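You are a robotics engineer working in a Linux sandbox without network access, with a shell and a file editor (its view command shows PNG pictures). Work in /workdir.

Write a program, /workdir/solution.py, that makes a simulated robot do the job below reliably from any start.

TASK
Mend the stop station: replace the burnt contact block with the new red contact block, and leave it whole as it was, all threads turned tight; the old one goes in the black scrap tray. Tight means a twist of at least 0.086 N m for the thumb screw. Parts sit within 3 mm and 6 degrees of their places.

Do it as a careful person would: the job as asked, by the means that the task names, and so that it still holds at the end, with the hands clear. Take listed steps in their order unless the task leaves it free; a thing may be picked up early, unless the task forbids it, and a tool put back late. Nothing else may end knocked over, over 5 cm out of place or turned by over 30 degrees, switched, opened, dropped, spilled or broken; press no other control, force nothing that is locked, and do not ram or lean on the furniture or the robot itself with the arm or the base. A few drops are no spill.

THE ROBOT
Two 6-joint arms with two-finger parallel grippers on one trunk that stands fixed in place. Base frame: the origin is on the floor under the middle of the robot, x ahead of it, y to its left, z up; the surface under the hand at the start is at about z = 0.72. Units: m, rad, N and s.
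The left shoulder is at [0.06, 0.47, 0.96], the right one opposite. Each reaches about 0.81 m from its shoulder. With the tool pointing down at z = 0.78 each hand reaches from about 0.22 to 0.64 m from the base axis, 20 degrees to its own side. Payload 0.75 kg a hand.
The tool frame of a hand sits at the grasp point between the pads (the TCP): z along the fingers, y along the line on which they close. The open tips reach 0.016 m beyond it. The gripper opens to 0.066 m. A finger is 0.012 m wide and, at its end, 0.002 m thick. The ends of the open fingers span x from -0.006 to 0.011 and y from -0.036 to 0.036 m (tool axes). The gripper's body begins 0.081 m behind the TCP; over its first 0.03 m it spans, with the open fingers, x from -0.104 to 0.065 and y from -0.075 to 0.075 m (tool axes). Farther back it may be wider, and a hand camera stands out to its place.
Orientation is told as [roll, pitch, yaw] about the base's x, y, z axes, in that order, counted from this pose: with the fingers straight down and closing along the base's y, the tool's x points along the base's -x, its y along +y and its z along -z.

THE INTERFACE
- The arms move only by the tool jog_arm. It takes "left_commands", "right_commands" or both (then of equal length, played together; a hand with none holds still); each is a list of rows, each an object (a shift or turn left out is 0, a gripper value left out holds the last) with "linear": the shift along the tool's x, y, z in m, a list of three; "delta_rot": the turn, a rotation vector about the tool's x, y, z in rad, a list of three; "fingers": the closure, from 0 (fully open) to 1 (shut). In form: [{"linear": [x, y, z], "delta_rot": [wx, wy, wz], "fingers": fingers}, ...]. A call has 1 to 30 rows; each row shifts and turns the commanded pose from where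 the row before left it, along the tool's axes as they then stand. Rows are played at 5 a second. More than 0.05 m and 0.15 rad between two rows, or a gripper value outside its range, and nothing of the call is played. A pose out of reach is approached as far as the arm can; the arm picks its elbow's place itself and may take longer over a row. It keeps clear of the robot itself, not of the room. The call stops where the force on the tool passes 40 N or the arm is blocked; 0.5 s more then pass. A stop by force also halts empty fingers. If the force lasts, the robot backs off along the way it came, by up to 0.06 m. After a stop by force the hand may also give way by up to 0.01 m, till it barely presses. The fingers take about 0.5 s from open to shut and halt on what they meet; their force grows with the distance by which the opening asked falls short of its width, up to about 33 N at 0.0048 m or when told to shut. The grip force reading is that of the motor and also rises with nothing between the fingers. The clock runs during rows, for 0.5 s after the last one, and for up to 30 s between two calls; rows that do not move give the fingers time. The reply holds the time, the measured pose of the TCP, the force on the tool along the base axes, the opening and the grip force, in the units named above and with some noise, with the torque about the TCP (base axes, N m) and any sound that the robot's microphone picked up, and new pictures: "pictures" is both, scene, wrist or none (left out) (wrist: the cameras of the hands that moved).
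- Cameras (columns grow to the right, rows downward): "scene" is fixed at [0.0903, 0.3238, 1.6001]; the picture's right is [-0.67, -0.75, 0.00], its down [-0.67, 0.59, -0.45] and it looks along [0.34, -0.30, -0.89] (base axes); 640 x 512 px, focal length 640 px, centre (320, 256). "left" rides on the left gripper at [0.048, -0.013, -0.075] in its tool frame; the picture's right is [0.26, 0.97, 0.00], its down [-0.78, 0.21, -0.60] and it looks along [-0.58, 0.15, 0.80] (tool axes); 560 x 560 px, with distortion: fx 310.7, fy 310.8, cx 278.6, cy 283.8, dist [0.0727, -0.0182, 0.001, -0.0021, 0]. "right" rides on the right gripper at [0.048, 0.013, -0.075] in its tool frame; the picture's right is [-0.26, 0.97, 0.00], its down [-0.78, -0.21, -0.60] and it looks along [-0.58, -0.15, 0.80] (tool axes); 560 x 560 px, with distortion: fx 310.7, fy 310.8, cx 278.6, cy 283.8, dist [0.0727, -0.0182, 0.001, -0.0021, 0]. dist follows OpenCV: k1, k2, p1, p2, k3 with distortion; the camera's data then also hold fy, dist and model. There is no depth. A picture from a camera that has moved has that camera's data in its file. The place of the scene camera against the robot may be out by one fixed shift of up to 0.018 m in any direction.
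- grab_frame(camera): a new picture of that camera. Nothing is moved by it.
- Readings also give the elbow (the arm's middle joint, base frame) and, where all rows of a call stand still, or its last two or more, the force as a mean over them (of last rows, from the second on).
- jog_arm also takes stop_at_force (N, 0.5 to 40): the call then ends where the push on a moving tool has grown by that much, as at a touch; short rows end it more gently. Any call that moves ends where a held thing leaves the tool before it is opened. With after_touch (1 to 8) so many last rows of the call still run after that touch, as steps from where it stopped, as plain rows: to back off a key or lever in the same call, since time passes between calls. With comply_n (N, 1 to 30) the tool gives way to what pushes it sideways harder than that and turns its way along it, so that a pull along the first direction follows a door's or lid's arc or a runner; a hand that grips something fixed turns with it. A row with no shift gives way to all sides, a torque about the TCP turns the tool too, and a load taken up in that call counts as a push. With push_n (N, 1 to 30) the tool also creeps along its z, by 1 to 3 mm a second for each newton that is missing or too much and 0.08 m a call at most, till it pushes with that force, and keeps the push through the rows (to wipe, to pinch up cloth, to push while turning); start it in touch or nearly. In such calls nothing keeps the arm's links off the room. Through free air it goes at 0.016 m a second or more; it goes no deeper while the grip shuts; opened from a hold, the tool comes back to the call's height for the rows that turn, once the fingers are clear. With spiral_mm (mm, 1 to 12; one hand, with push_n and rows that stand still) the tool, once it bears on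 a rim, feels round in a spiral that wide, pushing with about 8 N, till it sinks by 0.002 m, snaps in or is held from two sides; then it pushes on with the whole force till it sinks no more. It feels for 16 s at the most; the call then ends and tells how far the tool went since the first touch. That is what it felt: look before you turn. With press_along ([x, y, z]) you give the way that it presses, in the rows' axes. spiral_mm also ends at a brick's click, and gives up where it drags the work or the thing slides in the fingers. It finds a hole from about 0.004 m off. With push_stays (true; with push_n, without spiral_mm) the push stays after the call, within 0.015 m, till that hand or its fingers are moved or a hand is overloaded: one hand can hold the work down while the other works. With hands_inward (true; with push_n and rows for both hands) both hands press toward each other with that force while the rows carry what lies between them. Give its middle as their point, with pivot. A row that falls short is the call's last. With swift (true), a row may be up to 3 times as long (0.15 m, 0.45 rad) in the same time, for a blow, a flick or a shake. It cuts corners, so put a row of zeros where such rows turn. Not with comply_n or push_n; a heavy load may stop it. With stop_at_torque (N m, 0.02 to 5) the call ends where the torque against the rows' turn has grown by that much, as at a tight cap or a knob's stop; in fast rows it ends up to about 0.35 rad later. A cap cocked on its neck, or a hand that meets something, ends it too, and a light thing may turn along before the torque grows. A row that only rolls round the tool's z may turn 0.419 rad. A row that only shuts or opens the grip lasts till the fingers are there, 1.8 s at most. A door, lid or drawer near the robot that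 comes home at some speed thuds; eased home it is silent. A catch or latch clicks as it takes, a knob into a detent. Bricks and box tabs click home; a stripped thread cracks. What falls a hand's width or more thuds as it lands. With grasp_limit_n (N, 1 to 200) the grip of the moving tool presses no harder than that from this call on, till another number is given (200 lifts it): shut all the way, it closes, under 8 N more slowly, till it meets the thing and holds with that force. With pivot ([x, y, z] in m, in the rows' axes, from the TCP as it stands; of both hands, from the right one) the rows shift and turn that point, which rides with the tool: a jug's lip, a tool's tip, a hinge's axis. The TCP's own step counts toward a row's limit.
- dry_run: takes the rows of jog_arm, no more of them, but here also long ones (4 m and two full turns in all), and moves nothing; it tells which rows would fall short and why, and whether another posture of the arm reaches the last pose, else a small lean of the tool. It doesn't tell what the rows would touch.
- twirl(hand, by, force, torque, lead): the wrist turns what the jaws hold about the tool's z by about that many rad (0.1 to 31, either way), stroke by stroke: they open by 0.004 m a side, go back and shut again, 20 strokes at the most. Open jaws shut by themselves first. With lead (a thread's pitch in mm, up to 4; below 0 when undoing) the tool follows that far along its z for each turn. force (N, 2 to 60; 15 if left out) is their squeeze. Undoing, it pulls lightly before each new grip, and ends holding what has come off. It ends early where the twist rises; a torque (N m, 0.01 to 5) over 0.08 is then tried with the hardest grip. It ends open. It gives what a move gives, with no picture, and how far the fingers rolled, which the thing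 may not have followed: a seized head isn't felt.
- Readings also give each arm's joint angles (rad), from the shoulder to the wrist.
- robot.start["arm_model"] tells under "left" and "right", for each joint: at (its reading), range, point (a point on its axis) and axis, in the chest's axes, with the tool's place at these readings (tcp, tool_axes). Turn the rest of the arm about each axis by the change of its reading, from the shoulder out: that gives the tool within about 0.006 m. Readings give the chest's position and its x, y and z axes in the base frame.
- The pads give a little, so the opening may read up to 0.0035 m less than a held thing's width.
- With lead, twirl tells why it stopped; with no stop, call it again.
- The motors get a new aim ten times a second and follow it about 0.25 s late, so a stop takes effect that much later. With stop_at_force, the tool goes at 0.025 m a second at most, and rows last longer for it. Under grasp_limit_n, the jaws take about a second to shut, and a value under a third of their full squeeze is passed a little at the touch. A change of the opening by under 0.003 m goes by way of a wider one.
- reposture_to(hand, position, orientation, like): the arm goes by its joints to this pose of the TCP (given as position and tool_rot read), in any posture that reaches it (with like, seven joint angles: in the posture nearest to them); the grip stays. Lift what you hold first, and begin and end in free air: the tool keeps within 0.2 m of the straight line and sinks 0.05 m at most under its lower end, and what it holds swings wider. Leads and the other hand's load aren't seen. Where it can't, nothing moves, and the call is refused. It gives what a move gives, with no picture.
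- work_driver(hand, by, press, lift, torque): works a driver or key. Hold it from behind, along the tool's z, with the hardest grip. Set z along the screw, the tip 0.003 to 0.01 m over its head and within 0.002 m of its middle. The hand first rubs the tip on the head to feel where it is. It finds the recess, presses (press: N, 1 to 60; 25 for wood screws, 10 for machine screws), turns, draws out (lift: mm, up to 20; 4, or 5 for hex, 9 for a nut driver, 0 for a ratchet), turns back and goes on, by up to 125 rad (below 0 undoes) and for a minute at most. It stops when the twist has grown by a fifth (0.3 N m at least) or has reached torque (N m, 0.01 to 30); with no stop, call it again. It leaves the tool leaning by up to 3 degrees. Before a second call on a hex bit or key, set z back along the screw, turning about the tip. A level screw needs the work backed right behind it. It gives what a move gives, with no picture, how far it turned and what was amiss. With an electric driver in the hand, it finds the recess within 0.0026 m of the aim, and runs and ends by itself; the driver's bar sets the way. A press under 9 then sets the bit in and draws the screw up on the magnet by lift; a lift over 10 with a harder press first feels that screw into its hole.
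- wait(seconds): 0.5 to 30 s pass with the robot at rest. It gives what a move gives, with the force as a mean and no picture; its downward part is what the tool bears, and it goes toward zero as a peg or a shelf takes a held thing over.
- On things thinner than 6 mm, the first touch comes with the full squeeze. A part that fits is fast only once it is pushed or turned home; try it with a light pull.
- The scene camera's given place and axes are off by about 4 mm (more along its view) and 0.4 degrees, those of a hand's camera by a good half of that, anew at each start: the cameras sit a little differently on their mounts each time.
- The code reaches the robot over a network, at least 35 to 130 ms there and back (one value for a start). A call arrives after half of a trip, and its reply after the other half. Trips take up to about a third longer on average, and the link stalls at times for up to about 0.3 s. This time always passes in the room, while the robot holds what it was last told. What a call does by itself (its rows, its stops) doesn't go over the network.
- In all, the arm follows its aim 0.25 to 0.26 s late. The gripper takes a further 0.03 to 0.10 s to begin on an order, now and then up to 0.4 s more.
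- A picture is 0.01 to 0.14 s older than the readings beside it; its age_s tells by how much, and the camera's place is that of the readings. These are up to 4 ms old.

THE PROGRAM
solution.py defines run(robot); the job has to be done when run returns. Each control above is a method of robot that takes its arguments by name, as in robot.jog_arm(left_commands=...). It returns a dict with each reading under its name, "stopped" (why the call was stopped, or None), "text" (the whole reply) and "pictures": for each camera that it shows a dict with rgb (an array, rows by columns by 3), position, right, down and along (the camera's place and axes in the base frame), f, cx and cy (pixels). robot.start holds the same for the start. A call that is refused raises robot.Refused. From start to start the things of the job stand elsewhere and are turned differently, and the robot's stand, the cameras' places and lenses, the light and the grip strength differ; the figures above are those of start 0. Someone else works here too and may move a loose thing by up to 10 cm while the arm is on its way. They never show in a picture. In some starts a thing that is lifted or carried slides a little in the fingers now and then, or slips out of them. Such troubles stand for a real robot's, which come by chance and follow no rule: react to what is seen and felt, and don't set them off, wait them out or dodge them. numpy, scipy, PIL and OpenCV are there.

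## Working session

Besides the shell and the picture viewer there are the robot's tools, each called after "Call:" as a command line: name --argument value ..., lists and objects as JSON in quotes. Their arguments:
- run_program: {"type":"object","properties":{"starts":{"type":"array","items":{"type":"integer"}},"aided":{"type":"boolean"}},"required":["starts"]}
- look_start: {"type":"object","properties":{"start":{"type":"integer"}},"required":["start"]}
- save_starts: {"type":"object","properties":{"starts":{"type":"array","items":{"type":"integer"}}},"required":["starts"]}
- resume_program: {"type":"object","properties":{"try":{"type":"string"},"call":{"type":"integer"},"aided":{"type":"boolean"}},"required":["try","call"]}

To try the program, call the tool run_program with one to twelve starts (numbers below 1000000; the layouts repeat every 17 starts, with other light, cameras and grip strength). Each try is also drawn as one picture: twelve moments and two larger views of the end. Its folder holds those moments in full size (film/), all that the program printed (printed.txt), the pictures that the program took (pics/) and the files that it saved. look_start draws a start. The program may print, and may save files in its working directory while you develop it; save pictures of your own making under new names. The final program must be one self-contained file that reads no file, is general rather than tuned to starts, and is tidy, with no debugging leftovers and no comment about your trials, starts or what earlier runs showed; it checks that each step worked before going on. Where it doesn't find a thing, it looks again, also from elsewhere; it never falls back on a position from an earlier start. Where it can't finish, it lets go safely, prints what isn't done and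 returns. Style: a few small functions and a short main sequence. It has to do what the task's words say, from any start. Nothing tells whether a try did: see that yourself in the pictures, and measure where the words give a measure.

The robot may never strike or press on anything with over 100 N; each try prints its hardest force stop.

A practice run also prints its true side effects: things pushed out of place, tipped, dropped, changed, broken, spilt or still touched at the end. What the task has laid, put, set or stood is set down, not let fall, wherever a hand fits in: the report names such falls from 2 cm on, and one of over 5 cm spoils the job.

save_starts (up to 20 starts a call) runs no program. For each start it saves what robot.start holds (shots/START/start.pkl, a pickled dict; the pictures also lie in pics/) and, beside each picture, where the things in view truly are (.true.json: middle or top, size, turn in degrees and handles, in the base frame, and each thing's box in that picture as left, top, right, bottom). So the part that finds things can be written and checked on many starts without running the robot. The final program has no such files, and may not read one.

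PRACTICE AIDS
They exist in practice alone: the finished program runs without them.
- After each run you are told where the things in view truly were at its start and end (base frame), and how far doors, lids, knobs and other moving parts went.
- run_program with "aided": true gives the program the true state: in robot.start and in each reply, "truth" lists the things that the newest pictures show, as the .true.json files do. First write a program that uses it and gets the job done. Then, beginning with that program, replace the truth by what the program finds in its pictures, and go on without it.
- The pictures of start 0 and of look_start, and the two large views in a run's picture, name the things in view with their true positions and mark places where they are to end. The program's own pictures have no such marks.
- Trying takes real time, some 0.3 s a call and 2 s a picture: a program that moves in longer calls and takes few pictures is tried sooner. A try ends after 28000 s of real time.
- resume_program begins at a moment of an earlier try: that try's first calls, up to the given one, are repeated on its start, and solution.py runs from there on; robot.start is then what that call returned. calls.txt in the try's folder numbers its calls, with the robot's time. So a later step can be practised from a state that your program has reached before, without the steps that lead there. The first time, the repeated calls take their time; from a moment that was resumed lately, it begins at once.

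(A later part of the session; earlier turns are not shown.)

```bash
cd /workdir && wc -l dev/*.py && cat dev/a_geom.py dev/b_vis.py
```

```text
   89 dev/a_geom.py
  251 dev/b_vis.py
  185 dev/c_arm.py
   19 dev/crop.py
  197 dev/d_find.py
   88 dev/dbg.py
  189 dev/e_hand.py
  300 dev/f_job.py
   24 dev/geo.py
   11 dev/mont.py
    9 dev/show.py
 1362 total
"""Mends the stop station: opens it, swaps the burnt contact block for the new one, and closes it again."""
from dataclasses import dataclass

import cv2
import numpy as np
from scipy.ndimage import gaussian_filter1d, map_coordinates
from scipy.optimize import least_squares
from scipy.spatial.transform import Rotation

MM, DEG = 1e-3, np.pi / 180
TABLE = 0.72
DOWN = np.diag([-1.0, 1.0, -1.0])


class Trouble(Exception):
    """A step that could not be done."""


# ---------------------------------------------------------------- geometry

def rot(v):
    return Rotation.from_rotvec(v).as_matrix()


def rotvec(R):
    return Rotation.from_matrix(R).as_rotvec()


def pose(R=np.eye(3), p=(0, 0, 0)):
    T = np.eye(4)
    T[:3, :3], T[:3, 3] = R, p
    return T


def inv(T):
    return pose(T[:3, :3].T, -T[:3, :3].T @ T[:3, 3])


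def apply(T, points):
    return np.asarray(points) @ T[:3, :3].T + T[:3, 3]


def nudged(T, x):
    """T shifted by x[:3] and turned about its own origin by x[3:], both in the outer axes."""
    return pose(rot(x[3:]) @ T[:3, :3], T[:3, 3] + x[:3])


def difference(A, B):
    """The nudge that takes B to A."""
    return np.r_[A[:3, 3] - B[:3, 3], rotvec(A[:3, :3] @ B[:3, :3].T)]


def raised(T, dz):
    return pose(T[:3, :3], T[:3, 3] + [0, 0, dz])


def turned(T, angle):
    return T @ pose(rot([0, 0, angle]))


def on_table(x, y, yaw):
    return pose(rot([0, 0, yaw]), [x, y, TABLE])


def yaw_of(T):
    return np.arctan2(-T[0, 1], T[1, 1])


def wrap(angle, period=2 * np.pi):
    return (angle + period / 2) % period - period / 2


def upright(p, yaw):
    """The tool at p, fingers straight down."""
    return pose(rot([0, 0, yaw]) @ DOWN, p)


def lathe(x, y, profile, n=32):
    """Points of an upright round body; all in mm, the profile as (radius, height) pairs."""
    a = np.arange(n) * 2 * np.pi / n
    return MM * np.vstack([np.c_[x + r * np.cos(a), y + r * np.sin(a), np.full(n, z)] for r, z in profile])


def box(half_x, half_y, z0, z1, x=0, y=0, bevel=0):
    """Corners of a box with bevelled edges; all in mm."""
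    signs = np.array([[a, b, c] for a in (-1, 1) for b in (-1, 1) for c in (-1, 1)])
    halves = np.array([half_x, half_y, (z1 - z0) / 2]) - (bevel * (1 - np.eye(3)) if bevel else np.zeros((1, 3)))
    return MM * ((halves[:, None] * signs).reshape(-1, 3) + [x, y, (z0 + z1) / 2])

# ---------------------------------------------------------------- shapes of the things
# A shape is a list of convex parts (colour, points); a part without a colour only hides others.
# The station's parts share one frame: on the table under the middle of the lid, x toward the blue button.

SCREWS = [(-95, -26), (-95, 26), (95, 26), (95, -26)]
RED_SEATS, SEAT_FLOOR, SEAT_RIM = (-67, -33), 4, 11
BUTTON = [(12.2, 66.3), (12.2, 73.65), (11.3, 75.2)]
MUSHROOM = [(13.2, 66.6), (18.7, 73.7), (18.7, 81.4), (17.7, 82.4), (10.2, 86.2)]
LID = ([('yellow', box(104.9, 35.9, 23.65, 57)), ('red', lathe(-50, 0, MUSHROOM)),
        ('green', lathe(0, 0, BUTTON)), ('blue', lathe(50, 0, BUTTON))]
       + [(None, lathe(x, y, [(8, 57), (8, 77)], 12)) for x, y in SCREWS])
PLATE = ([('white', box(81.85, 28.95, 34.4, 37.8))]
         + [('shade', lathe(x, 0, [(9, 37.8), (9, 40.1)])) for x in (-50, 0, 50)]
         + [(None, box(2.5, 13, 37.8, 48.5, x)) for x in (-25, 25)])
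BOSSES = ([('white', lathe(x, y, [(6.2, 22.1)], 20)) for x, y in SCREWS]
          + [('shade', lathe(x, y, [(3, 21.3)], 16)) for x, y in SCREWS])
TRAY = [('dark', box(50, 37.5, 0, 24, bevel=2))]
BURNT = [('rust', box(6.9, 16.9, 0, 28, bevel=1.2))]


def block(colour, x=0, foot=0):
    return ([(colour, box(6.9, 16.9, foot, foot + 28, x, bevel=1.2)), ('white', box(3.5, 4.5, foot + 28, foot + 30, x))]
            + [('yellow', lathe(x, y, [(3.15, foot + 28.2)], 16)) for y in (-11.5, 11.5)])


def open_base(sound=(), hidden=()):
    """The base with sound red blocks in some seats, and blocks that only hide in others."""
    blocks = [('blue', 50), ('green', 2)] + [('red', x) for x in sound]
    seats = blocks[:2] + [('red', x) for x in RED_SEATS]
    return (BOSSES + [part for colour, x in blocks for part in block(colour, x, SEAT_FLOOR)]
            + [(colour, box(9.2, 19.8, 4.5, 11.2, x)) for colour, x in seats]
            + [(None, box(7, 17, SEAT_FLOOR, 34, x)) for x in hidden]
            + [(None, lathe(x, y, [(3, 4), (3, 42)], 8)) for x, y in ((25, -23), (-25, 23))])


def finger_edges(gap):
    """Short pieces of the fingertips' outline, in the tool frame."""
    pieces, t = [], np.linspace(0.15, 0.9, 8)[:, None]
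    for s in (-1, 1):
        front, back, outer = np.array([[7.9, 0, 16.4], [-1.55, -0.2 * s, 16], [7.63, 2.5 * s, 16.4]])
        for a, b in ((front, back), (back, back + [-8.5, 2.2 * s, -25]), (outer + [5.2, 10.3 * s, -25], outer)):
            pieces.append(np.stack([a + t * (b - a), a + (t + 0.01 * s) * (b - a)], 1) * MM + [0, s * gap / 2, 0])
    return np.concatenate(pieces)


def finger_bodies(gap):
    """Convex bodies that cover the fingers, in the tool frame."""
    blade = [[9, -0.5, 17], [-3, -0.5, 17], [9, 3, 17], [-26, 3, -55], [22, 30, -50], [26, 4, -45], [-15, 30, -55]]
    root = [[24, 3, -25], [24, 32, -30], [-30, 3, -60], [-30, 40, -60], [30, 3, -62], [30, 40, -62]]
    return [(np.array(b) * MM + [0, gap / 2, 0]) * [1, s, 1] for s in (-1, 1) for b in (blade, root)]


# ---------------------------------------------------------------- seeing

HUES = {
    'yellow': lambda r, g, b: np.minimum(r - b, 1.5 * (g - b)),
    'red': lambda r, g, b: r - 1.4 * g,
    'rust': lambda r, g, b: 1.5 * np.minimum(r - g, 2 * (r - g) - 2 * abs(g - b)),
    'green': lambda r, g, b: np.minimum(g - r, 1.5 * (g - b)),
    'blue': lambda r, g, b: b - r,
}
GREYS = {
    'dark': lambda r, g, b: 110 - np.maximum(np.maximum(r, g), b),
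    'white': lambda r, g, b: np.minimum(np.minimum(r, g), b),
    'shade': lambda r, g, b: 255 - np.minimum(np.minimum(r, g), b),
}


def hull(points):
    """Indices and flat coordinates of the outline of points in a camera's frame."""
    flat = points[:, :2] / np.maximum(points[:, 2:], 0.004)
    order = cv2.convexHull(flat.astype(np.float32), returnPoints=False)[:, 0]
    return order, flat[order]


def within(polygon, points, margin):
    side = np.roll(polygon, -1, 0) - polygon
    out = side[:, ::-1] * [1, -1] / (np.linalg.norm(side, axis=1)[:, None] + 1e-12)
    return (points @ out.T < (polygon * out).sum(1) + margin).all(-1)


class View:
    """A picture with its camera's pose, and the bodies (in the camera's frame) that cover a part of it."""

    def __init__(self, picture):
        self.rgb = picture['rgb'].astype(np.float32)
        axes = np.column_stack([picture['right'], picture['down'], picture['along']])
        self.camera = pose(Rotation.from_matrix(axes).as_matrix(), picture['position'])
        self.focal = np.array([picture['f'], picture.get('fy', picture['f'])])
        self.centre = np.array([picture['cx'], picture['cy']])
        self.dist = np.array(picture.get('dist', np.zeros(5)), float)
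        self.covers, self.layers = [], {}

    def layer(self, colour):
        """How strongly each pixel has this colour."""
        if colour not in self.layers:
            gain = np.sqrt(220 / (self.rgb.max(2) + 20)) if colour in HUES else 1     # evens out light and shade
            self.layers[colour] = np.maximum({**HUES, **GREYS}[colour](*np.moveaxis(self.rgb, 2, 0)), 0) * gain
        return self.layers[colour]

    def pixels(self, local):
        """Where points in the camera's frame show."""
        x, y = np.moveaxis(local[..., :2] / np.maximum(local[..., 2:], 0.004), -1, 0)
        k1, k2, p1, p2, k3 = self.dist
        r = np.minimum(x * x + y * y, 3)
        g = 1 + r * (k1 + r * (k2 + r * k3))
        bent = [x * g + 2 * p1 * x * y + p2 * (r + 2 * x * x), y * g + 2 * p2 * x * y + p1 * (r + 2 * y * y)]
        return np.stack(bent, -1) * self.focal + self.centre

    def shows(self, local):
        """Which points in the camera's frame are in the picture and not covered."""
        pixels, flat = self.pixels(local), local[..., :2] / np.maximum(local[..., 2:], 0.004)
        shows = (local[..., 2] > 0.02) & (pixels > 6).all(-1) & (pixels < np.array(self.rgb.shape[1::-1]) - 7).all(-1)
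        for body in self.covers:
            shows &= ~within(hull(body)[1], flat, 4 / self.focal[0])
        return shows

    def sample(self, image, points):
        """An image's values at a grid of points in the room, and which of them show."""
        local = apply(inv(self.camera), points)
        return cv2.remap(image, self.pixels(local).astype(np.float32), None, cv2.INTER_LINEAR), self.shows(local)

    def normals(self, pieces):
        pixels = self.pixels(pieces)
        along = pixels[:, 1] - pixels[:, 0]
        return pixels[:, 0], along[:, ::-1] * [1, -1] / (np.linalg.norm(along, axis=1)[:, None] + 1e-12)

    def edges(self, colour, pixels, normals, reach):
        """The steps out of this colour near the pixels, along the normals, and which are clear."""
        t = np.arange(-reach - 3, reach + 3.01, 0.5)
        line = pixels[:, None] + t[:, None] * normals[:, None]
        side = (normals[:, ::-1] * [1, -1])[:, None]
        profile = sum(map_coordinates(self.layer(colour), (line + k * side).T[::-1], order=1, mode='nearest').T
                      for k in (-1, 0, 1)) / 3
        fall = -2 * gaussian_filter1d(profile, 1.6, axis=1, order=1, mode='nearest')
        i, k = np.arange(len(pixels)), 6 + (fall * np.exp(-0.5 * (t / reach) ** 2))[:, 6:-6].argmax(1)
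        for _ in range(2):
            k = k - 1 + np.argmax([fall[i, k - 1], fall[i, k], fall[i, k + 1]], 0)
        a, b, c = fall[i, k - 1], fall[i, k], fall[i, k + 1]
        offset = t[k] + 0.25 * np.clip((a - c) / np.minimum(a - 2 * b + c, -1e-6), -2, 2)
        return pixels + offset[:, None] * normals, b > 5


def outline(view, shape, to_camera):
    """For each coloured part, the points of its outline that show: (colour, points, pixels, normals)."""
    hulls, tops = [hull(apply(to_camera, points)) for _, points in shape], [points[:, 2].max() for _, points in shape]
    for k, (colour, points) in enumerate(shape):
        if colour is None:
            continue
        order, flat = hulls[k]
        count = np.clip(np.linalg.norm(np.roll(flat, -1, 0) - flat, axis=1) * view.focal[0] / 4, 1, 90).astype(int)
        a, b = points[np.repeat(order, count)], points[np.repeat(np.roll(order, -1), count)]
        t = np.concatenate([(np.arange(n) + 0.5) / n for n in count])[:, None]
        pieces = np.stack([a + t * (b - a), a + (t + 0.01) * (b - a)], 1)
        local = apply(to_camera, pieces)
        shows, flat = view.shows(local[:, 0]), local[:, 0, :2] / local[:, 0, 2:]
        for j, (other, _) in enumerate(shape):
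            under = shows & ((pieces[:, 0, 2] < tops[j] - MM) | (other == colour))
            if j != k and under.any():
                shows[under] = ~within(hulls[j][1], flat[under], 3 / view.focal[0])
        if shows.any():
            yield colour, pieces[shows, 0], *view.normals(local[shows])


def robust_step(misses, x, spread, scale):
    """One Gauss-Newton step on pixel misses that ignores outliers; x is held to 0 by `spread`."""
    r = misses(x)
    J = np.array([(misses(x + step) - r) / 1e-6 for step in 1e-6 * np.eye(len(x))]).T
    weight, prior = 0.25 / (scale ** 2 + r ** 2), 1 / spread ** 2
    return x - np.linalg.solve(J.T @ (J * weight[:, None]) + np.diag(prior), J.T @ (weight * r) + prior * x)


def fit(view, shape, place, spread, reach=16):
    """Fits a shape's outline to the picture, within `spread` of a place. Gives the share that matches, and the pose."""
    x, to_camera = np.zeros(6), inv(view.camera)
    while reach > 1.9:
        found = [(points, normals, *view.edges(colour, pixels, normals, round(reach)), np.full(len(points), len(points)))
                 for colour, points, pixels, normals in outline(view, shape, to_camera @ nudged(place, x))]
        if sum(part[3].sum() for part in found) < 12:
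            return 0, place
        points, normals, targets, clear, sizes = map(np.concatenate, zip(*found))

        def misses(x):
            return ((view.pixels(apply(to_camera @ nudged(place, x), points)) - targets) * normals).sum(1) * clear

        for _ in range(3):
            x = robust_step(misses, x, spread, max(0.5, reach / 4))
        reach *= 0.75
    slack = 0.8 + 0.15 * MM * view.focal[0] / apply(to_camera @ place, points)[:, 2]
    return np.average(clear & (abs(misses(x)) < slack), weights=sizes ** -0.5), nudged(place, x)


def refit(view, shape, place, spread):
    """Like fit, but where the match is poor it also starts from places round about."""
    best = fit(view, shape, place, spread)
    for a in np.arange(6) * np.pi / 3:
        if best[0] < 0.68:
            other = fit(view, shape, nudged(place, 6 * MM * np.r_[np.cos(a), np.sin(a), 0, 0, 0, 0]), spread)
            best = other if other[0] > best[0] + 0.03 else best
    return best


def true_mount(view, mount, gap):
    """The share of the fingertips' outline that matches, and the camera's place on the hand that they tell."""
    pieces, x = finger_edges(gap), np.zeros(3)
    for reach in (18, 14, 12, 9, 6, 4, 3):
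        pixels, normals = view.normals(apply(inv(mount), pieces - x))
        targets, clear = view.edges('dark', pixels, -normals, reach)

        def misses(x):
            return ((view.pixels(apply(inv(mount), pieces[:, 0] - x)) - targets) * normals).sum(1) * clear

        for _ in range(3):
            x = robust_step(misses, x, np.full(3, 4 * MM), reach / 6)
    return np.mean(clear & (abs(misses(x)) < 0.7)), pose(p=x) @ mount


def stamp(flat):
    """A convex figure (corners in cells) as a mask centred on the cell (0, 0)."""
    k = int(abs(flat).max()) + 4
    mask = np.zeros((2 * k + 1, 2 * k + 1), np.uint8)
    return cv2.fillConvexPoly(mask, cv2.convexHull(np.round((flat + k) * 16).astype(np.int32)), 1, shift=4)


def search(view, shape, middle, radius, turns, allowed):
    """The few level poses, within `radius` of a point, at which the shape's top faces stand out best."""
    span = max(np.linalg.norm(points[:, :2], axis=1).max() for _, points in shape)
    cell = 2 * MM if span < 0.05 else 3.5 * MM
    parts = [(colour, points) for colour, points in shape if colour and np.ptp(points[:, 0]) > 3.5 * cell]
    steps = np.arange(-radius - span - 5 * cell, radius + span + 5 * cell, cell)
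    grid = np.dstack(np.meshgrid(steps, steps, [0.0])) + middle
    maps = [view.sample(view.layer(colour), grid + [0, 0, points[:, 2].max()]) for colour, points in parts]
    sight = (view.camera[:3, 3] - middle) / (view.camera[2, 3] - middle[2])
    scores = np.zeros((len(turns), *grid.shape[:2]), np.float32)
    for score, turn in zip(scores, turns):
        for (_, points), (values, shows) in zip(parts, maps):
            flat = (points @ rot([0, 0, turn]).T + sight * (points[:, 2:].max() - points[:, 2:]))[:, :2] / cell
            shift = np.round(flat.mean(0)).astype(int)
            inside = stamp(flat - shift)
            ring = cv2.dilate(inside, np.ones((5, 5), np.uint8)) - inside
            (a, seen_a), (b, seen_b) = ([cv2.filter2D(np.float32(image), -1, mask / mask.sum()) for image in (values * shows, shows)]
                                        for mask in (inside, ring))
            contrast = np.tanh((a / (seen_a + 0.01) - b / (seen_b + 0.01)) / 70) * np.minimum(seen_a, seen_b)
            score += np.roll(contrast, -shift[::-1], (0, 1)) / len(parts)
    best = scores.max(0) * (np.linalg.norm(grid - middle, axis=2) < radius) * allowed(grid)
    for _ in range(3):
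        i = np.unravel_index(best.argmax(), best.shape)
        if best[i] > 0.2:
            yield pose(rot([0, 0, turns[scores[:, i[0], i[1]].argmax()]]), grid[i])
        best[np.linalg.norm(grid - grid[i], axis=2) < 0.02] = 0
```

```bash
cd /workdir && cat dev/c_arm.py dev/d_find.py
```

```text
# ---------------------------------------------------------------- moving

JOINTS = [0, 1, 3, 4, 5, 6]
STICK = np.array([2.5, 10, 6, 3, 3.5, 3]) * 1e-3            # by how much a joint's aim must lead before it moves
MISREAD = np.array([1.2, 0.5, 0.7, 3, 1.7, 2]) * DEG        # by how much a joint's reading is usually off
OPEN, FULL = 0.066, 200
STILL = {'linear': [0, 0, 0]}
CLEAR, HIGH = TABLE + 0.125, TABLE + 0.25                   # heights over the things at hand, and over the furniture
EYES = [(0.08, 0, 0.33), (0.22, 0.08, 0.36), (0, -0.08, 0.33), (0.14, -0.03, 0.24), (0.03, 0.03, 0.23)]


def grip_row(gap):
    return {'fingers': float(np.clip(1 - gap / OPEN, 0, 1))}


def roll_rows(angle):
    n = int(abs(angle) / 0.41) + 1
    return [{'delta_rot': [0, 0, angle / n]}] * n


class Hand:
    """One arm. Its poses are true ones: its joints' readings are corrected by what its camera has shown."""

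    def __init__(self, robot, side):
        self.robot, self.side, self.other = robot, side, None
        model, chest = robot.start['arm_model'][side], np.array(robot.start['chest position'])
        self.zero, self.limits = np.array(model['at'])[JOINTS], np.array(model['range'])[JOINTS]
        self.points, self.axes = np.array(model['point'])[JOINTS] + chest, np.array(model['axis'])[JOINTS]
        self.axes /= np.linalg.norm(self.axes, axis=1)[:, None]
        self.home = pose(Rotation.from_matrix(np.array(model['tool_axes']).T).as_matrix(), model['tcp'] + chest)
        self.shoulder, self.offsets, self.lead = self.points[1], np.zeros(6), np.zeros(6)
        self.load, self.hold, self.state, self.heard = None, np.eye(4), 'busy', ''
        self.note(robot.start)
        self.mount = inv(self.pose) @ View(robot.start['pictures'][side]).camera

    def note(self, reply):
        """Takes in the readings of a reply."""
        turn = Rotation.from_euler('xyz', reply[self.side + '_tool_rot']).as_matrix()
        read = pose(turn @ DOWN, reply[self.side + '_position'])
        self.joints = self.solve(read, np.array(reply[self.side + '_joint angles'])[JOINTS])
        self.gap = reply[self.side + '_finger_gap']
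        self.heard += str(reply.get('heard') or '')
        return reply

    @property
    def pose(self):
        return self.forward(self.joints + self.offsets)[0]

    def bearing(self, point):
        return np.arctan2(point[1] - self.shoulder[1], point[0] - self.shoulder[0])

    def distance(self, points):
        return np.linalg.norm(np.asarray(points)[..., :2] - self.shoulder[:2], axis=-1)

    def forward(self, joints):
        """The tool's pose at these joint angles, and its Jacobian."""
        T, axes, points = np.eye(4), [], []
        for R, axis, point in zip(rot(self.axes * (joints - self.zero)[:, None]), self.axes, self.points):
            axes.append(T[:3, :3] @ axis)
            points.append(apply(T, point))
            T = T @ pose(R, point - R @ point)
        T = T @ self.home
        return T, np.vstack([np.cross(axes, T[:3, 3] - points).T, np.transpose(axes)])

    def solve(self, target, joints):
        for _ in range(25):
            T, J = self.forward(joints)
            miss = difference(target, T)
            if abs(miss).max() < 1e-6:
                break
            step = np.linalg.solve(J.T @ J + 1e-5 * np.eye(6), J.T @ miss)
            joints = joints + step / max(1, abs(step).max() / 0.4)
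        return joints

    def joints_for(self, target):
        """The joint readings for a pose; None where it is out of reach."""
        bearing = self.bearing(target[:3, 3])
        swing, roll = bearing * self.axes[0, 2], wrap(yaw_of(target) - bearing) * np.sign(self.axes[5, 2])
        true = self.solve(target, np.array([swing, 0.5, 1.4, 0, 1.2, roll]))
        joints, margin = true - self.offsets, np.array([0.05, 0.025, 0.25, 0.05, 0.05, 0.05])
        fits = (joints > self.limits[:, 0] + margin).all() and (joints < self.limits[:, 1] - margin).all()
        return joints if fits and abs(difference(target, self.forward(true)[0])).max() < 1e-4 else None

    def reaches(self, target):
        return self.joints_for(target) is not None

    def jog(self, rows, **options):
        self.state = 'busy'
        return self.note(self.robot.jog_arm(**{self.side + '_commands': rows}, **options))

    def play(self, rows, **options):
        """Plays rows that must not be cut short."""
        for i in range(0, len(rows), 30):
            stopped = self.jog(rows[i:i + 30], **options)['stopped']
            if stopped:
                self.lead = np.zeros(6)
                raise Trouble(f'the {self.side} hand was {stopped}')

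    def follow(self, path):
        """Plays a list of aims, the first of which is the present one."""
        steps = [inv(a) @ b for a, b in zip(path, path[1:])]
        self.play([{'linear': T[:3, 3].tolist(), 'delta_rot': rotvec(T[:3, :3]).tolist()} for T in steps])

    def move(self, target, step=0.03):
        """Goes straight to a pose, leading each joint by as much as its friction holds it back."""
        goal = self.joints_for(target)
        if goal is None:
            raise Trouble(f'the {self.side} hand cannot reach {target[:3, 3].round(3)}')
        aim = goal + STICK * np.clip((goal - self.joints) / 1.5e-3, -1, 1)
        first, last = self.forward(self.joints + self.lead)[0], self.forward(aim)[0]
        turn = (aim[0] - self.joints[0]) * self.axes[0, 2] + (aim[5] - self.joints[5]) * self.axes[5, 2]
        turn += wrap(yaw_of(last) - yaw_of(first) - turn)
        rest = difference(last, nudged(first, np.r_[0, 0, 0, 0, 0, turn]))
        n = int(max(np.linalg.norm(rest[:3]) / step, (abs(turn) + np.linalg.norm(rest[3:])) / 0.13)) + 1
        self.follow([nudged(nudged(first, np.r_[0, 0, 0, 0, 0, turn * t]), rest * t) for t in np.linspace(0, 1, n + 1)])
        self.lead = np.clip(aim - self.joints, -STICK, STICK)

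    def near(self, target, slack):
        miss = difference(target, self.pose)
        return np.linalg.norm(miss[:3]) < slack and np.linalg.norm(miss[3:]) < slack / 0.07

    def settle(self, target, slack=0.7 * MM, step=0.007):
        """Moves to a pose and corrects until the readings agree with it."""
        for _ in range(6):
            if not self.near(target, slack):
                self.move(target, step)

    def relax(self):
        """Takes the lead off the joints, so that they do not creep on."""
        self.follow([self.forward(self.joints + self.lead)[0], self.forward(self.joints)[0]])
        self.lead = np.zeros(6)

    def press(self, force, **options):
        """Creeps straight down until the tool, or what it holds, presses with this force."""
        self.play([STILL] * 10, push_n=force, press_along=(-self.pose[2, :3]).tolist(), **options)

    def drawn_in(self, target):
        """The pose, drawn toward the shoulder till it is in reach."""
        inward = rot([0, 0, self.bearing(target[:3, 3])]) @ [-5 * MM, 0, 0]
        choices = (pose(target[:3, :3], target[:3, 3] + k * inward) for k in range(60))
        return next(filter(self.reaches, choices), target)

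    def rise(self, z, step=0.03):
        if self.pose[2, 3] < z - 5 * MM:
            self.move(self.drawn_in(raised(self.pose, z - self.pose[2, 3])), step)

    def hover(self, target, z=CLEAR):
        """Goes up to a clear height, and across to over a pose."""
        self.other.park()
        self.rise(z)
        self.move(self.drawn_in(raised(target, z - target[2, 3])))

    def overlook(self, point, eye=EYES[0]):
        """Goes to where the camera has a point in view; the eye is told as (back, aside, up) from the point."""
        self.other.park()
        back = max(min(eye[0], self.distance(point) - 0.2), 0.03)
        for more in np.arange(0, 0.4, 0.02):
            sight = rot([0, 0, self.bearing(point)]) @ [back + more, -eye[1], -eye[2]]
            lean = np.arctan2(np.hypot(*sight[:2]), eye[2]) - 19 * DEG
            R = rot([0, 0, np.arctan2(sight[1], sight[0])]) @ rot([0, -lean, 0]) @ DOWN
            target = pose(R, np.r_[point[:2], TABLE] - sight - R @ self.mount[:3, 3])
            if self.reaches(target):
                break
        self.rise(CLEAR)
        self.move(target)

    def park(self):
        if self.state == 'busy':
            self.rise(CLEAR)
            self.rise(HIGH)
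            self.move(upright([self.shoulder[0] + 0.27, self.shoulder[1], HIGH + 0.07], 0))
            self.state = 'parked'

    def fingers(self, gap, squeeze=FULL):
        self.play([grip_row(gap)], grasp_limit_n=squeeze)

    def view(self):
        """A new picture from the hand."""
        view = View(self.jog([STILL] * 2, pictures='wrist')['pictures'][self.side])
        view.camera = self.pose @ self.mount
        for hand in (self,) if self.other.state == 'parked' else (self, self.other):
            view.covers += [apply(inv(view.camera) @ hand.pose, body) for body in finger_bodies(hand.gap)]
        return view


# ---------------------------------------------------------------- finding things

LARGE = np.r_[5 * MM, 5 * MM, 1.2 * MM, 0.6 * DEG, 0.6 * DEG, 1.5 * DEG]     # how far a thing may be from where
SMALL = np.r_[4 * MM, 4 * MM, 0.8 * MM, 0.1 * DEG, 0.1 * DEG, 3 * DEG]       # it is expected, by its size
CELL = 4 * MM
FIELD = np.dstack(np.meshgrid(np.arange(0.1, 0.7, CELL), np.arange(-0.4, 0.9, CELL), [TABLE]))


@dataclass(eq=False)
class Thing:
    """A shape, how it is gripped, and where it was last seen."""
    name: str
    shape: list
    spread: np.ndarray
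    period: float = np.pi                       # the turn after which it looks the same
    height: float = 0                           # of the tool over its frame when gripped, mm
    yaws: tuple = (np.pi / 2, -np.pi / 2)
    leans: tuple = (0,)
    width: float = 0
    opening: float = OPEN
    squeeze: float = FULL
    place: np.ndarray = None
    rest: float = 0                             # the height of its frame over the table when at rest
    sure: bool = False

    @property
    def points(self):
        return np.vstack([points for _, points in self.shape])

    @property
    def level(self):
        """Its place, laid level on what it rests on."""
        return raised(on_table(*self.place[:2, 3], yaw_of(self.place)), self.rest)

    def at(self, x, y, z):
        return apply(self.place, np.array([x, y, z]) * MM)

    def beside(self, points, margin=5 * MM):
        """Which points lie outside its footprint."""
        return (abs(apply(inv(self.level), points))[..., :2] > abs(self.points[:, :2]).max(0) + margin).any(-1)


def check_load(hand, view):
    """Sees whether the load has slid in the fingers; it then counts as covering a part of the view."""
    load, spread = hand.load, np.repeat([2 * MM, 3 * DEG], 3)
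    if abs(hand.gap - load.width) > 4 * MM:
        raise Trouble(f'the {load.name} is not in the hand')
    kept = fit(view, load.shape, hand.pose @ hand.hold, spread / 1000, 2)[0]
    share, place = refit(view, load.shape, hand.pose @ hand.hold, spread)
    if share > max(kept + 0.15, 0.5):
        hand.hold = inv(hand.pose) @ place
    elif kept < 0.4:
        raise Trouble(f'the {load.name} does not show in the hand')
    view.covers += [apply(inv(view.camera) @ hand.pose @ hand.hold, points) for _, points in load.shape]


def picture(hand):
    view = hand.view()
    if hand.load:
        check_load(hand, view)
    return view


def look(hand, thing, radius=0):
    """Measures a thing's place anew from where the hand is, and searches within a radius if it has moved."""
    view = picture(hand)
    share, place = refit(view, thing.shape, thing.level, thing.spread)
    if share > 0.55:
        thing.place = place
    elif not (radius and spot(view, thing, thing.place[:3, 3], radius, thing.spread)):
        thing.sure = False
        raise Trouble(f'the {thing.name} is not where it was')
    return view


def spot(view, thing, middle, radius, spread, others=()):
    """Looks for a thing round a point in one view, but not on the other things. True if it is there."""
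    if thing.place is not None:
        share, place = fit(view, thing.shape, thing.level, spread)
    if thing.place is None or share < 0.8:
        turns = np.arange(0, thing.period, 15 * DEG) + (0 if thing.place is None else yaw_of(thing.place)) - np.pi / 2
        places = search(view, thing.shape, np.r_[middle[:2], TABLE + thing.rest], radius, turns,
                        lambda grid: np.all([other.beside(grid) for other in others], 0))
        fits = [refit(view, thing.shape, place, spread * [2, 2, 1, 1, 1, 4]) for place in places]
        share, place = max(fits, key=lambda found: found[0], default=(0, None))
    if share > 0.68:
        thing.place = place
    return share > 0.68


def locate(hands, thing, others):
    """Finds a thing roughly: in the scene camera's picture, or else by going over the table."""
    for hand in hands:
        hand.park()
    rough = np.r_[5 * MM, 5 * MM, 8 * MM, 3 * DEG, 3 * DEG, 3 * DEG]
    view = View(hands[0].robot.grab_frame(camera='scene')['pictures']['scene'])
    if spot(view, thing, [0.4, 0.12], 0.42, rough * [1, 1, 1, 0.2, 0.2, 1], others):
        return
    for point in [(0.32, 0.05), (0.48, 0.1), (0.45, 0.3), (0.3, 0.28), (0.3, 0.5), (0.3, -0.15), (0.48, -0.12)]:
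        hand = min(hands, key=lambda hand: hand.distance(point))
        hand.overlook(point)
        if spot(picture(hand), thing, point, 0.16, rough, others):
            return
    raise Trouble(f'the {thing.name} is nowhere to be seen')


def find(hands, thing, others):
    """Finds a thing with the camera of the nearer free hand, where it was last seen or else anywhere on the table."""
    for attempt in range(2):
        if thing.place is None or attempt:
            locate(hands, thing, others)
        middle = thing.place[:3, 3]
        seer = min(hands, key=lambda hand: hand.distance(middle) + (hand.load is not None))
        for eye in EYES[:3]:
            seer.overlook(middle, eye)
            if spot(picture(seer), thing, middle, 0.15, thing.spread, others):
                thing.sure = True
                return
    raise Trouble(f'the {thing.name} does not show from near')


def fit_joints(hands, lid, sightings):
    """Sets the joints' offsets and the lid's place so that all sightings agree. Gives what remains, in mm or degrees."""
    def misses(x):
        place, offsets = on_table(*x[12:]), dict(zip(hands, x[:12].reshape(2, 6)))
        return np.concatenate([difference(hand.forward(joints + offsets[hand])[0] @ hand.mount @ seen, place)
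                               for hand, joints, seen in sightings]) / np.tile(np.repeat([MM, DEG], 3), len(sightings))

    first = np.r_[hands[0].offsets, hands[1].offsets, lid.place[:2, 3], yaw_of(lid.place)]
    x = least_squares(lambda x: np.r_[misses(x), 0.7 * x[:12] / np.tile(MISREAD, 2)], first, x_scale=0.01).x
    (hands[0].offsets, hands[1].offsets), lid.place = x[:12].reshape(2, 6), on_table(*x[12:])
    return abs(misses(x)).max()


def calibrate(hands, lid):
    """Learns where the cameras sit and how far the joints' readings are off, by viewing the lid from all round."""
    locate(hands, lid, ())
    sightings, rough = [], np.r_[8 * MM, 8 * MM, 10 * MM, 5 * DEG, 5 * DEG, 3 * DEG]
    for hand in hands:
        hand.fingers(OPEN)
        best = 0.5
        for eye in EYES:
            middle = lid.place[:3, 3]
            hand.overlook(middle, eye)
            view = hand.view()
            share, mount = true_mount(view, hand.mount, hand.gap)
            if share > best:
                best, hand.mount = share, mount
            if spot(view, lid, middle, 0.12, rough):
                sightings.append((hand, hand.joints, inv(view.camera) @ lid.place))
                if fit_joints(hands, lid, sightings) > 5:
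                    raise Trouble('the views of the lid do not agree')
        if best == 0.5 or sum(seer is hand for seer, _, _ in sightings) < 3:
            raise Trouble(f'the {hand.side} camera could not be calibrated')


def bare_table(view):
    """Which cells of the table show in a view, and which of them look bare."""
    image = np.log(cv2.GaussianBlur(view.rgb, (0, 0), 1.2) + 10)
    slope = np.hypot(*(cv2.Sobel(image.mean(2), -1, *order) for order in ((1, 0), (0, 1)))) / 8
    (colour, shows), (slope, _) = view.sample(image, FIELD), view.sample(cv2.dilate(slope, np.ones((3, 3))), FIELD)
    eye, light = view.camera[:3, 3], colour.mean(2)
    shows &= np.linalg.norm(FIELD[..., :2] - eye[:2], axis=2) < 1.3 * (eye[2] - TABLE)
    tint = colour - light[..., None]
    grey = shows & (light > np.log(100)) & (np.linalg.norm(tint, axis=2) < 0.2)
    cast = np.median(tint[grey], 0) if grey.any() else 0
    return shows, (light > np.log(75)) & (np.linalg.norm(tint - cast, axis=2) < 0.07) & (slope < 0.03)


def survey(stands, station):
    """The cells of the table that are free, as seen from some stands (hand, point, eye); the station counts as free."""
    seen, taken = np.zeros((2, *FIELD.shape[:2]), bool)
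    for hand, point, eye in stands:
        hand.overlook(point, eye)
        view = picture(hand)
        view.covers.append(apply(inv(view.camera) @ station.level, box(124, 48, 0, 60)))
        view.covers.append(apply(inv(view.camera) @ station.level, box(105, 36, 60, 90)))
        shows, bare = bare_table(view)
        seen, taken = seen | shows, taken | (shows & ~bare)
    free = (seen | ~station.beside(FIELD, 0.03)) & ~taken
    past_edge = (taken.sum(0) > 0.5 * seen.sum(0)) & (FIELD[0, :, 0] < min(station.place[0, 3] - 0.03, 0.33))
    return free & ~np.maximum.accumulate(past_edge[::-1])[::-1]


def free_places(free, thing, yaws):
    """Places (x, y, yaw) all over the table, and the room that the thing would have round it at each."""
    room = cv2.distanceTransform(np.pad(free, 1).astype(np.uint8), cv2.DIST_L2, 5)[1:-1, 1:-1] * CELL
    half = abs(thing.points[:, :2]).max(0)
    footprint = np.dstack(np.meshgrid(*(np.linspace(-h, h, int(h / 0.012) + 2) for h in half), [0])).reshape(-1, 3)
    middles, places, rooms = FIELD[room > 0][::3], [], []
    for yaw in yaws:
        cells = (middles[:, None] + footprint @ rot([0, 0, yaw]).T - FIELD[0, 0]) / CELL
        rooms.append(map_coordinates(room, [cells[..., 1], cells[..., 0]], order=1).min(1))
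        places.append(np.c_[middles[:, :2], np.full(len(middles), yaw)])
    return np.vstack(places), np.concatenate(rooms)
```

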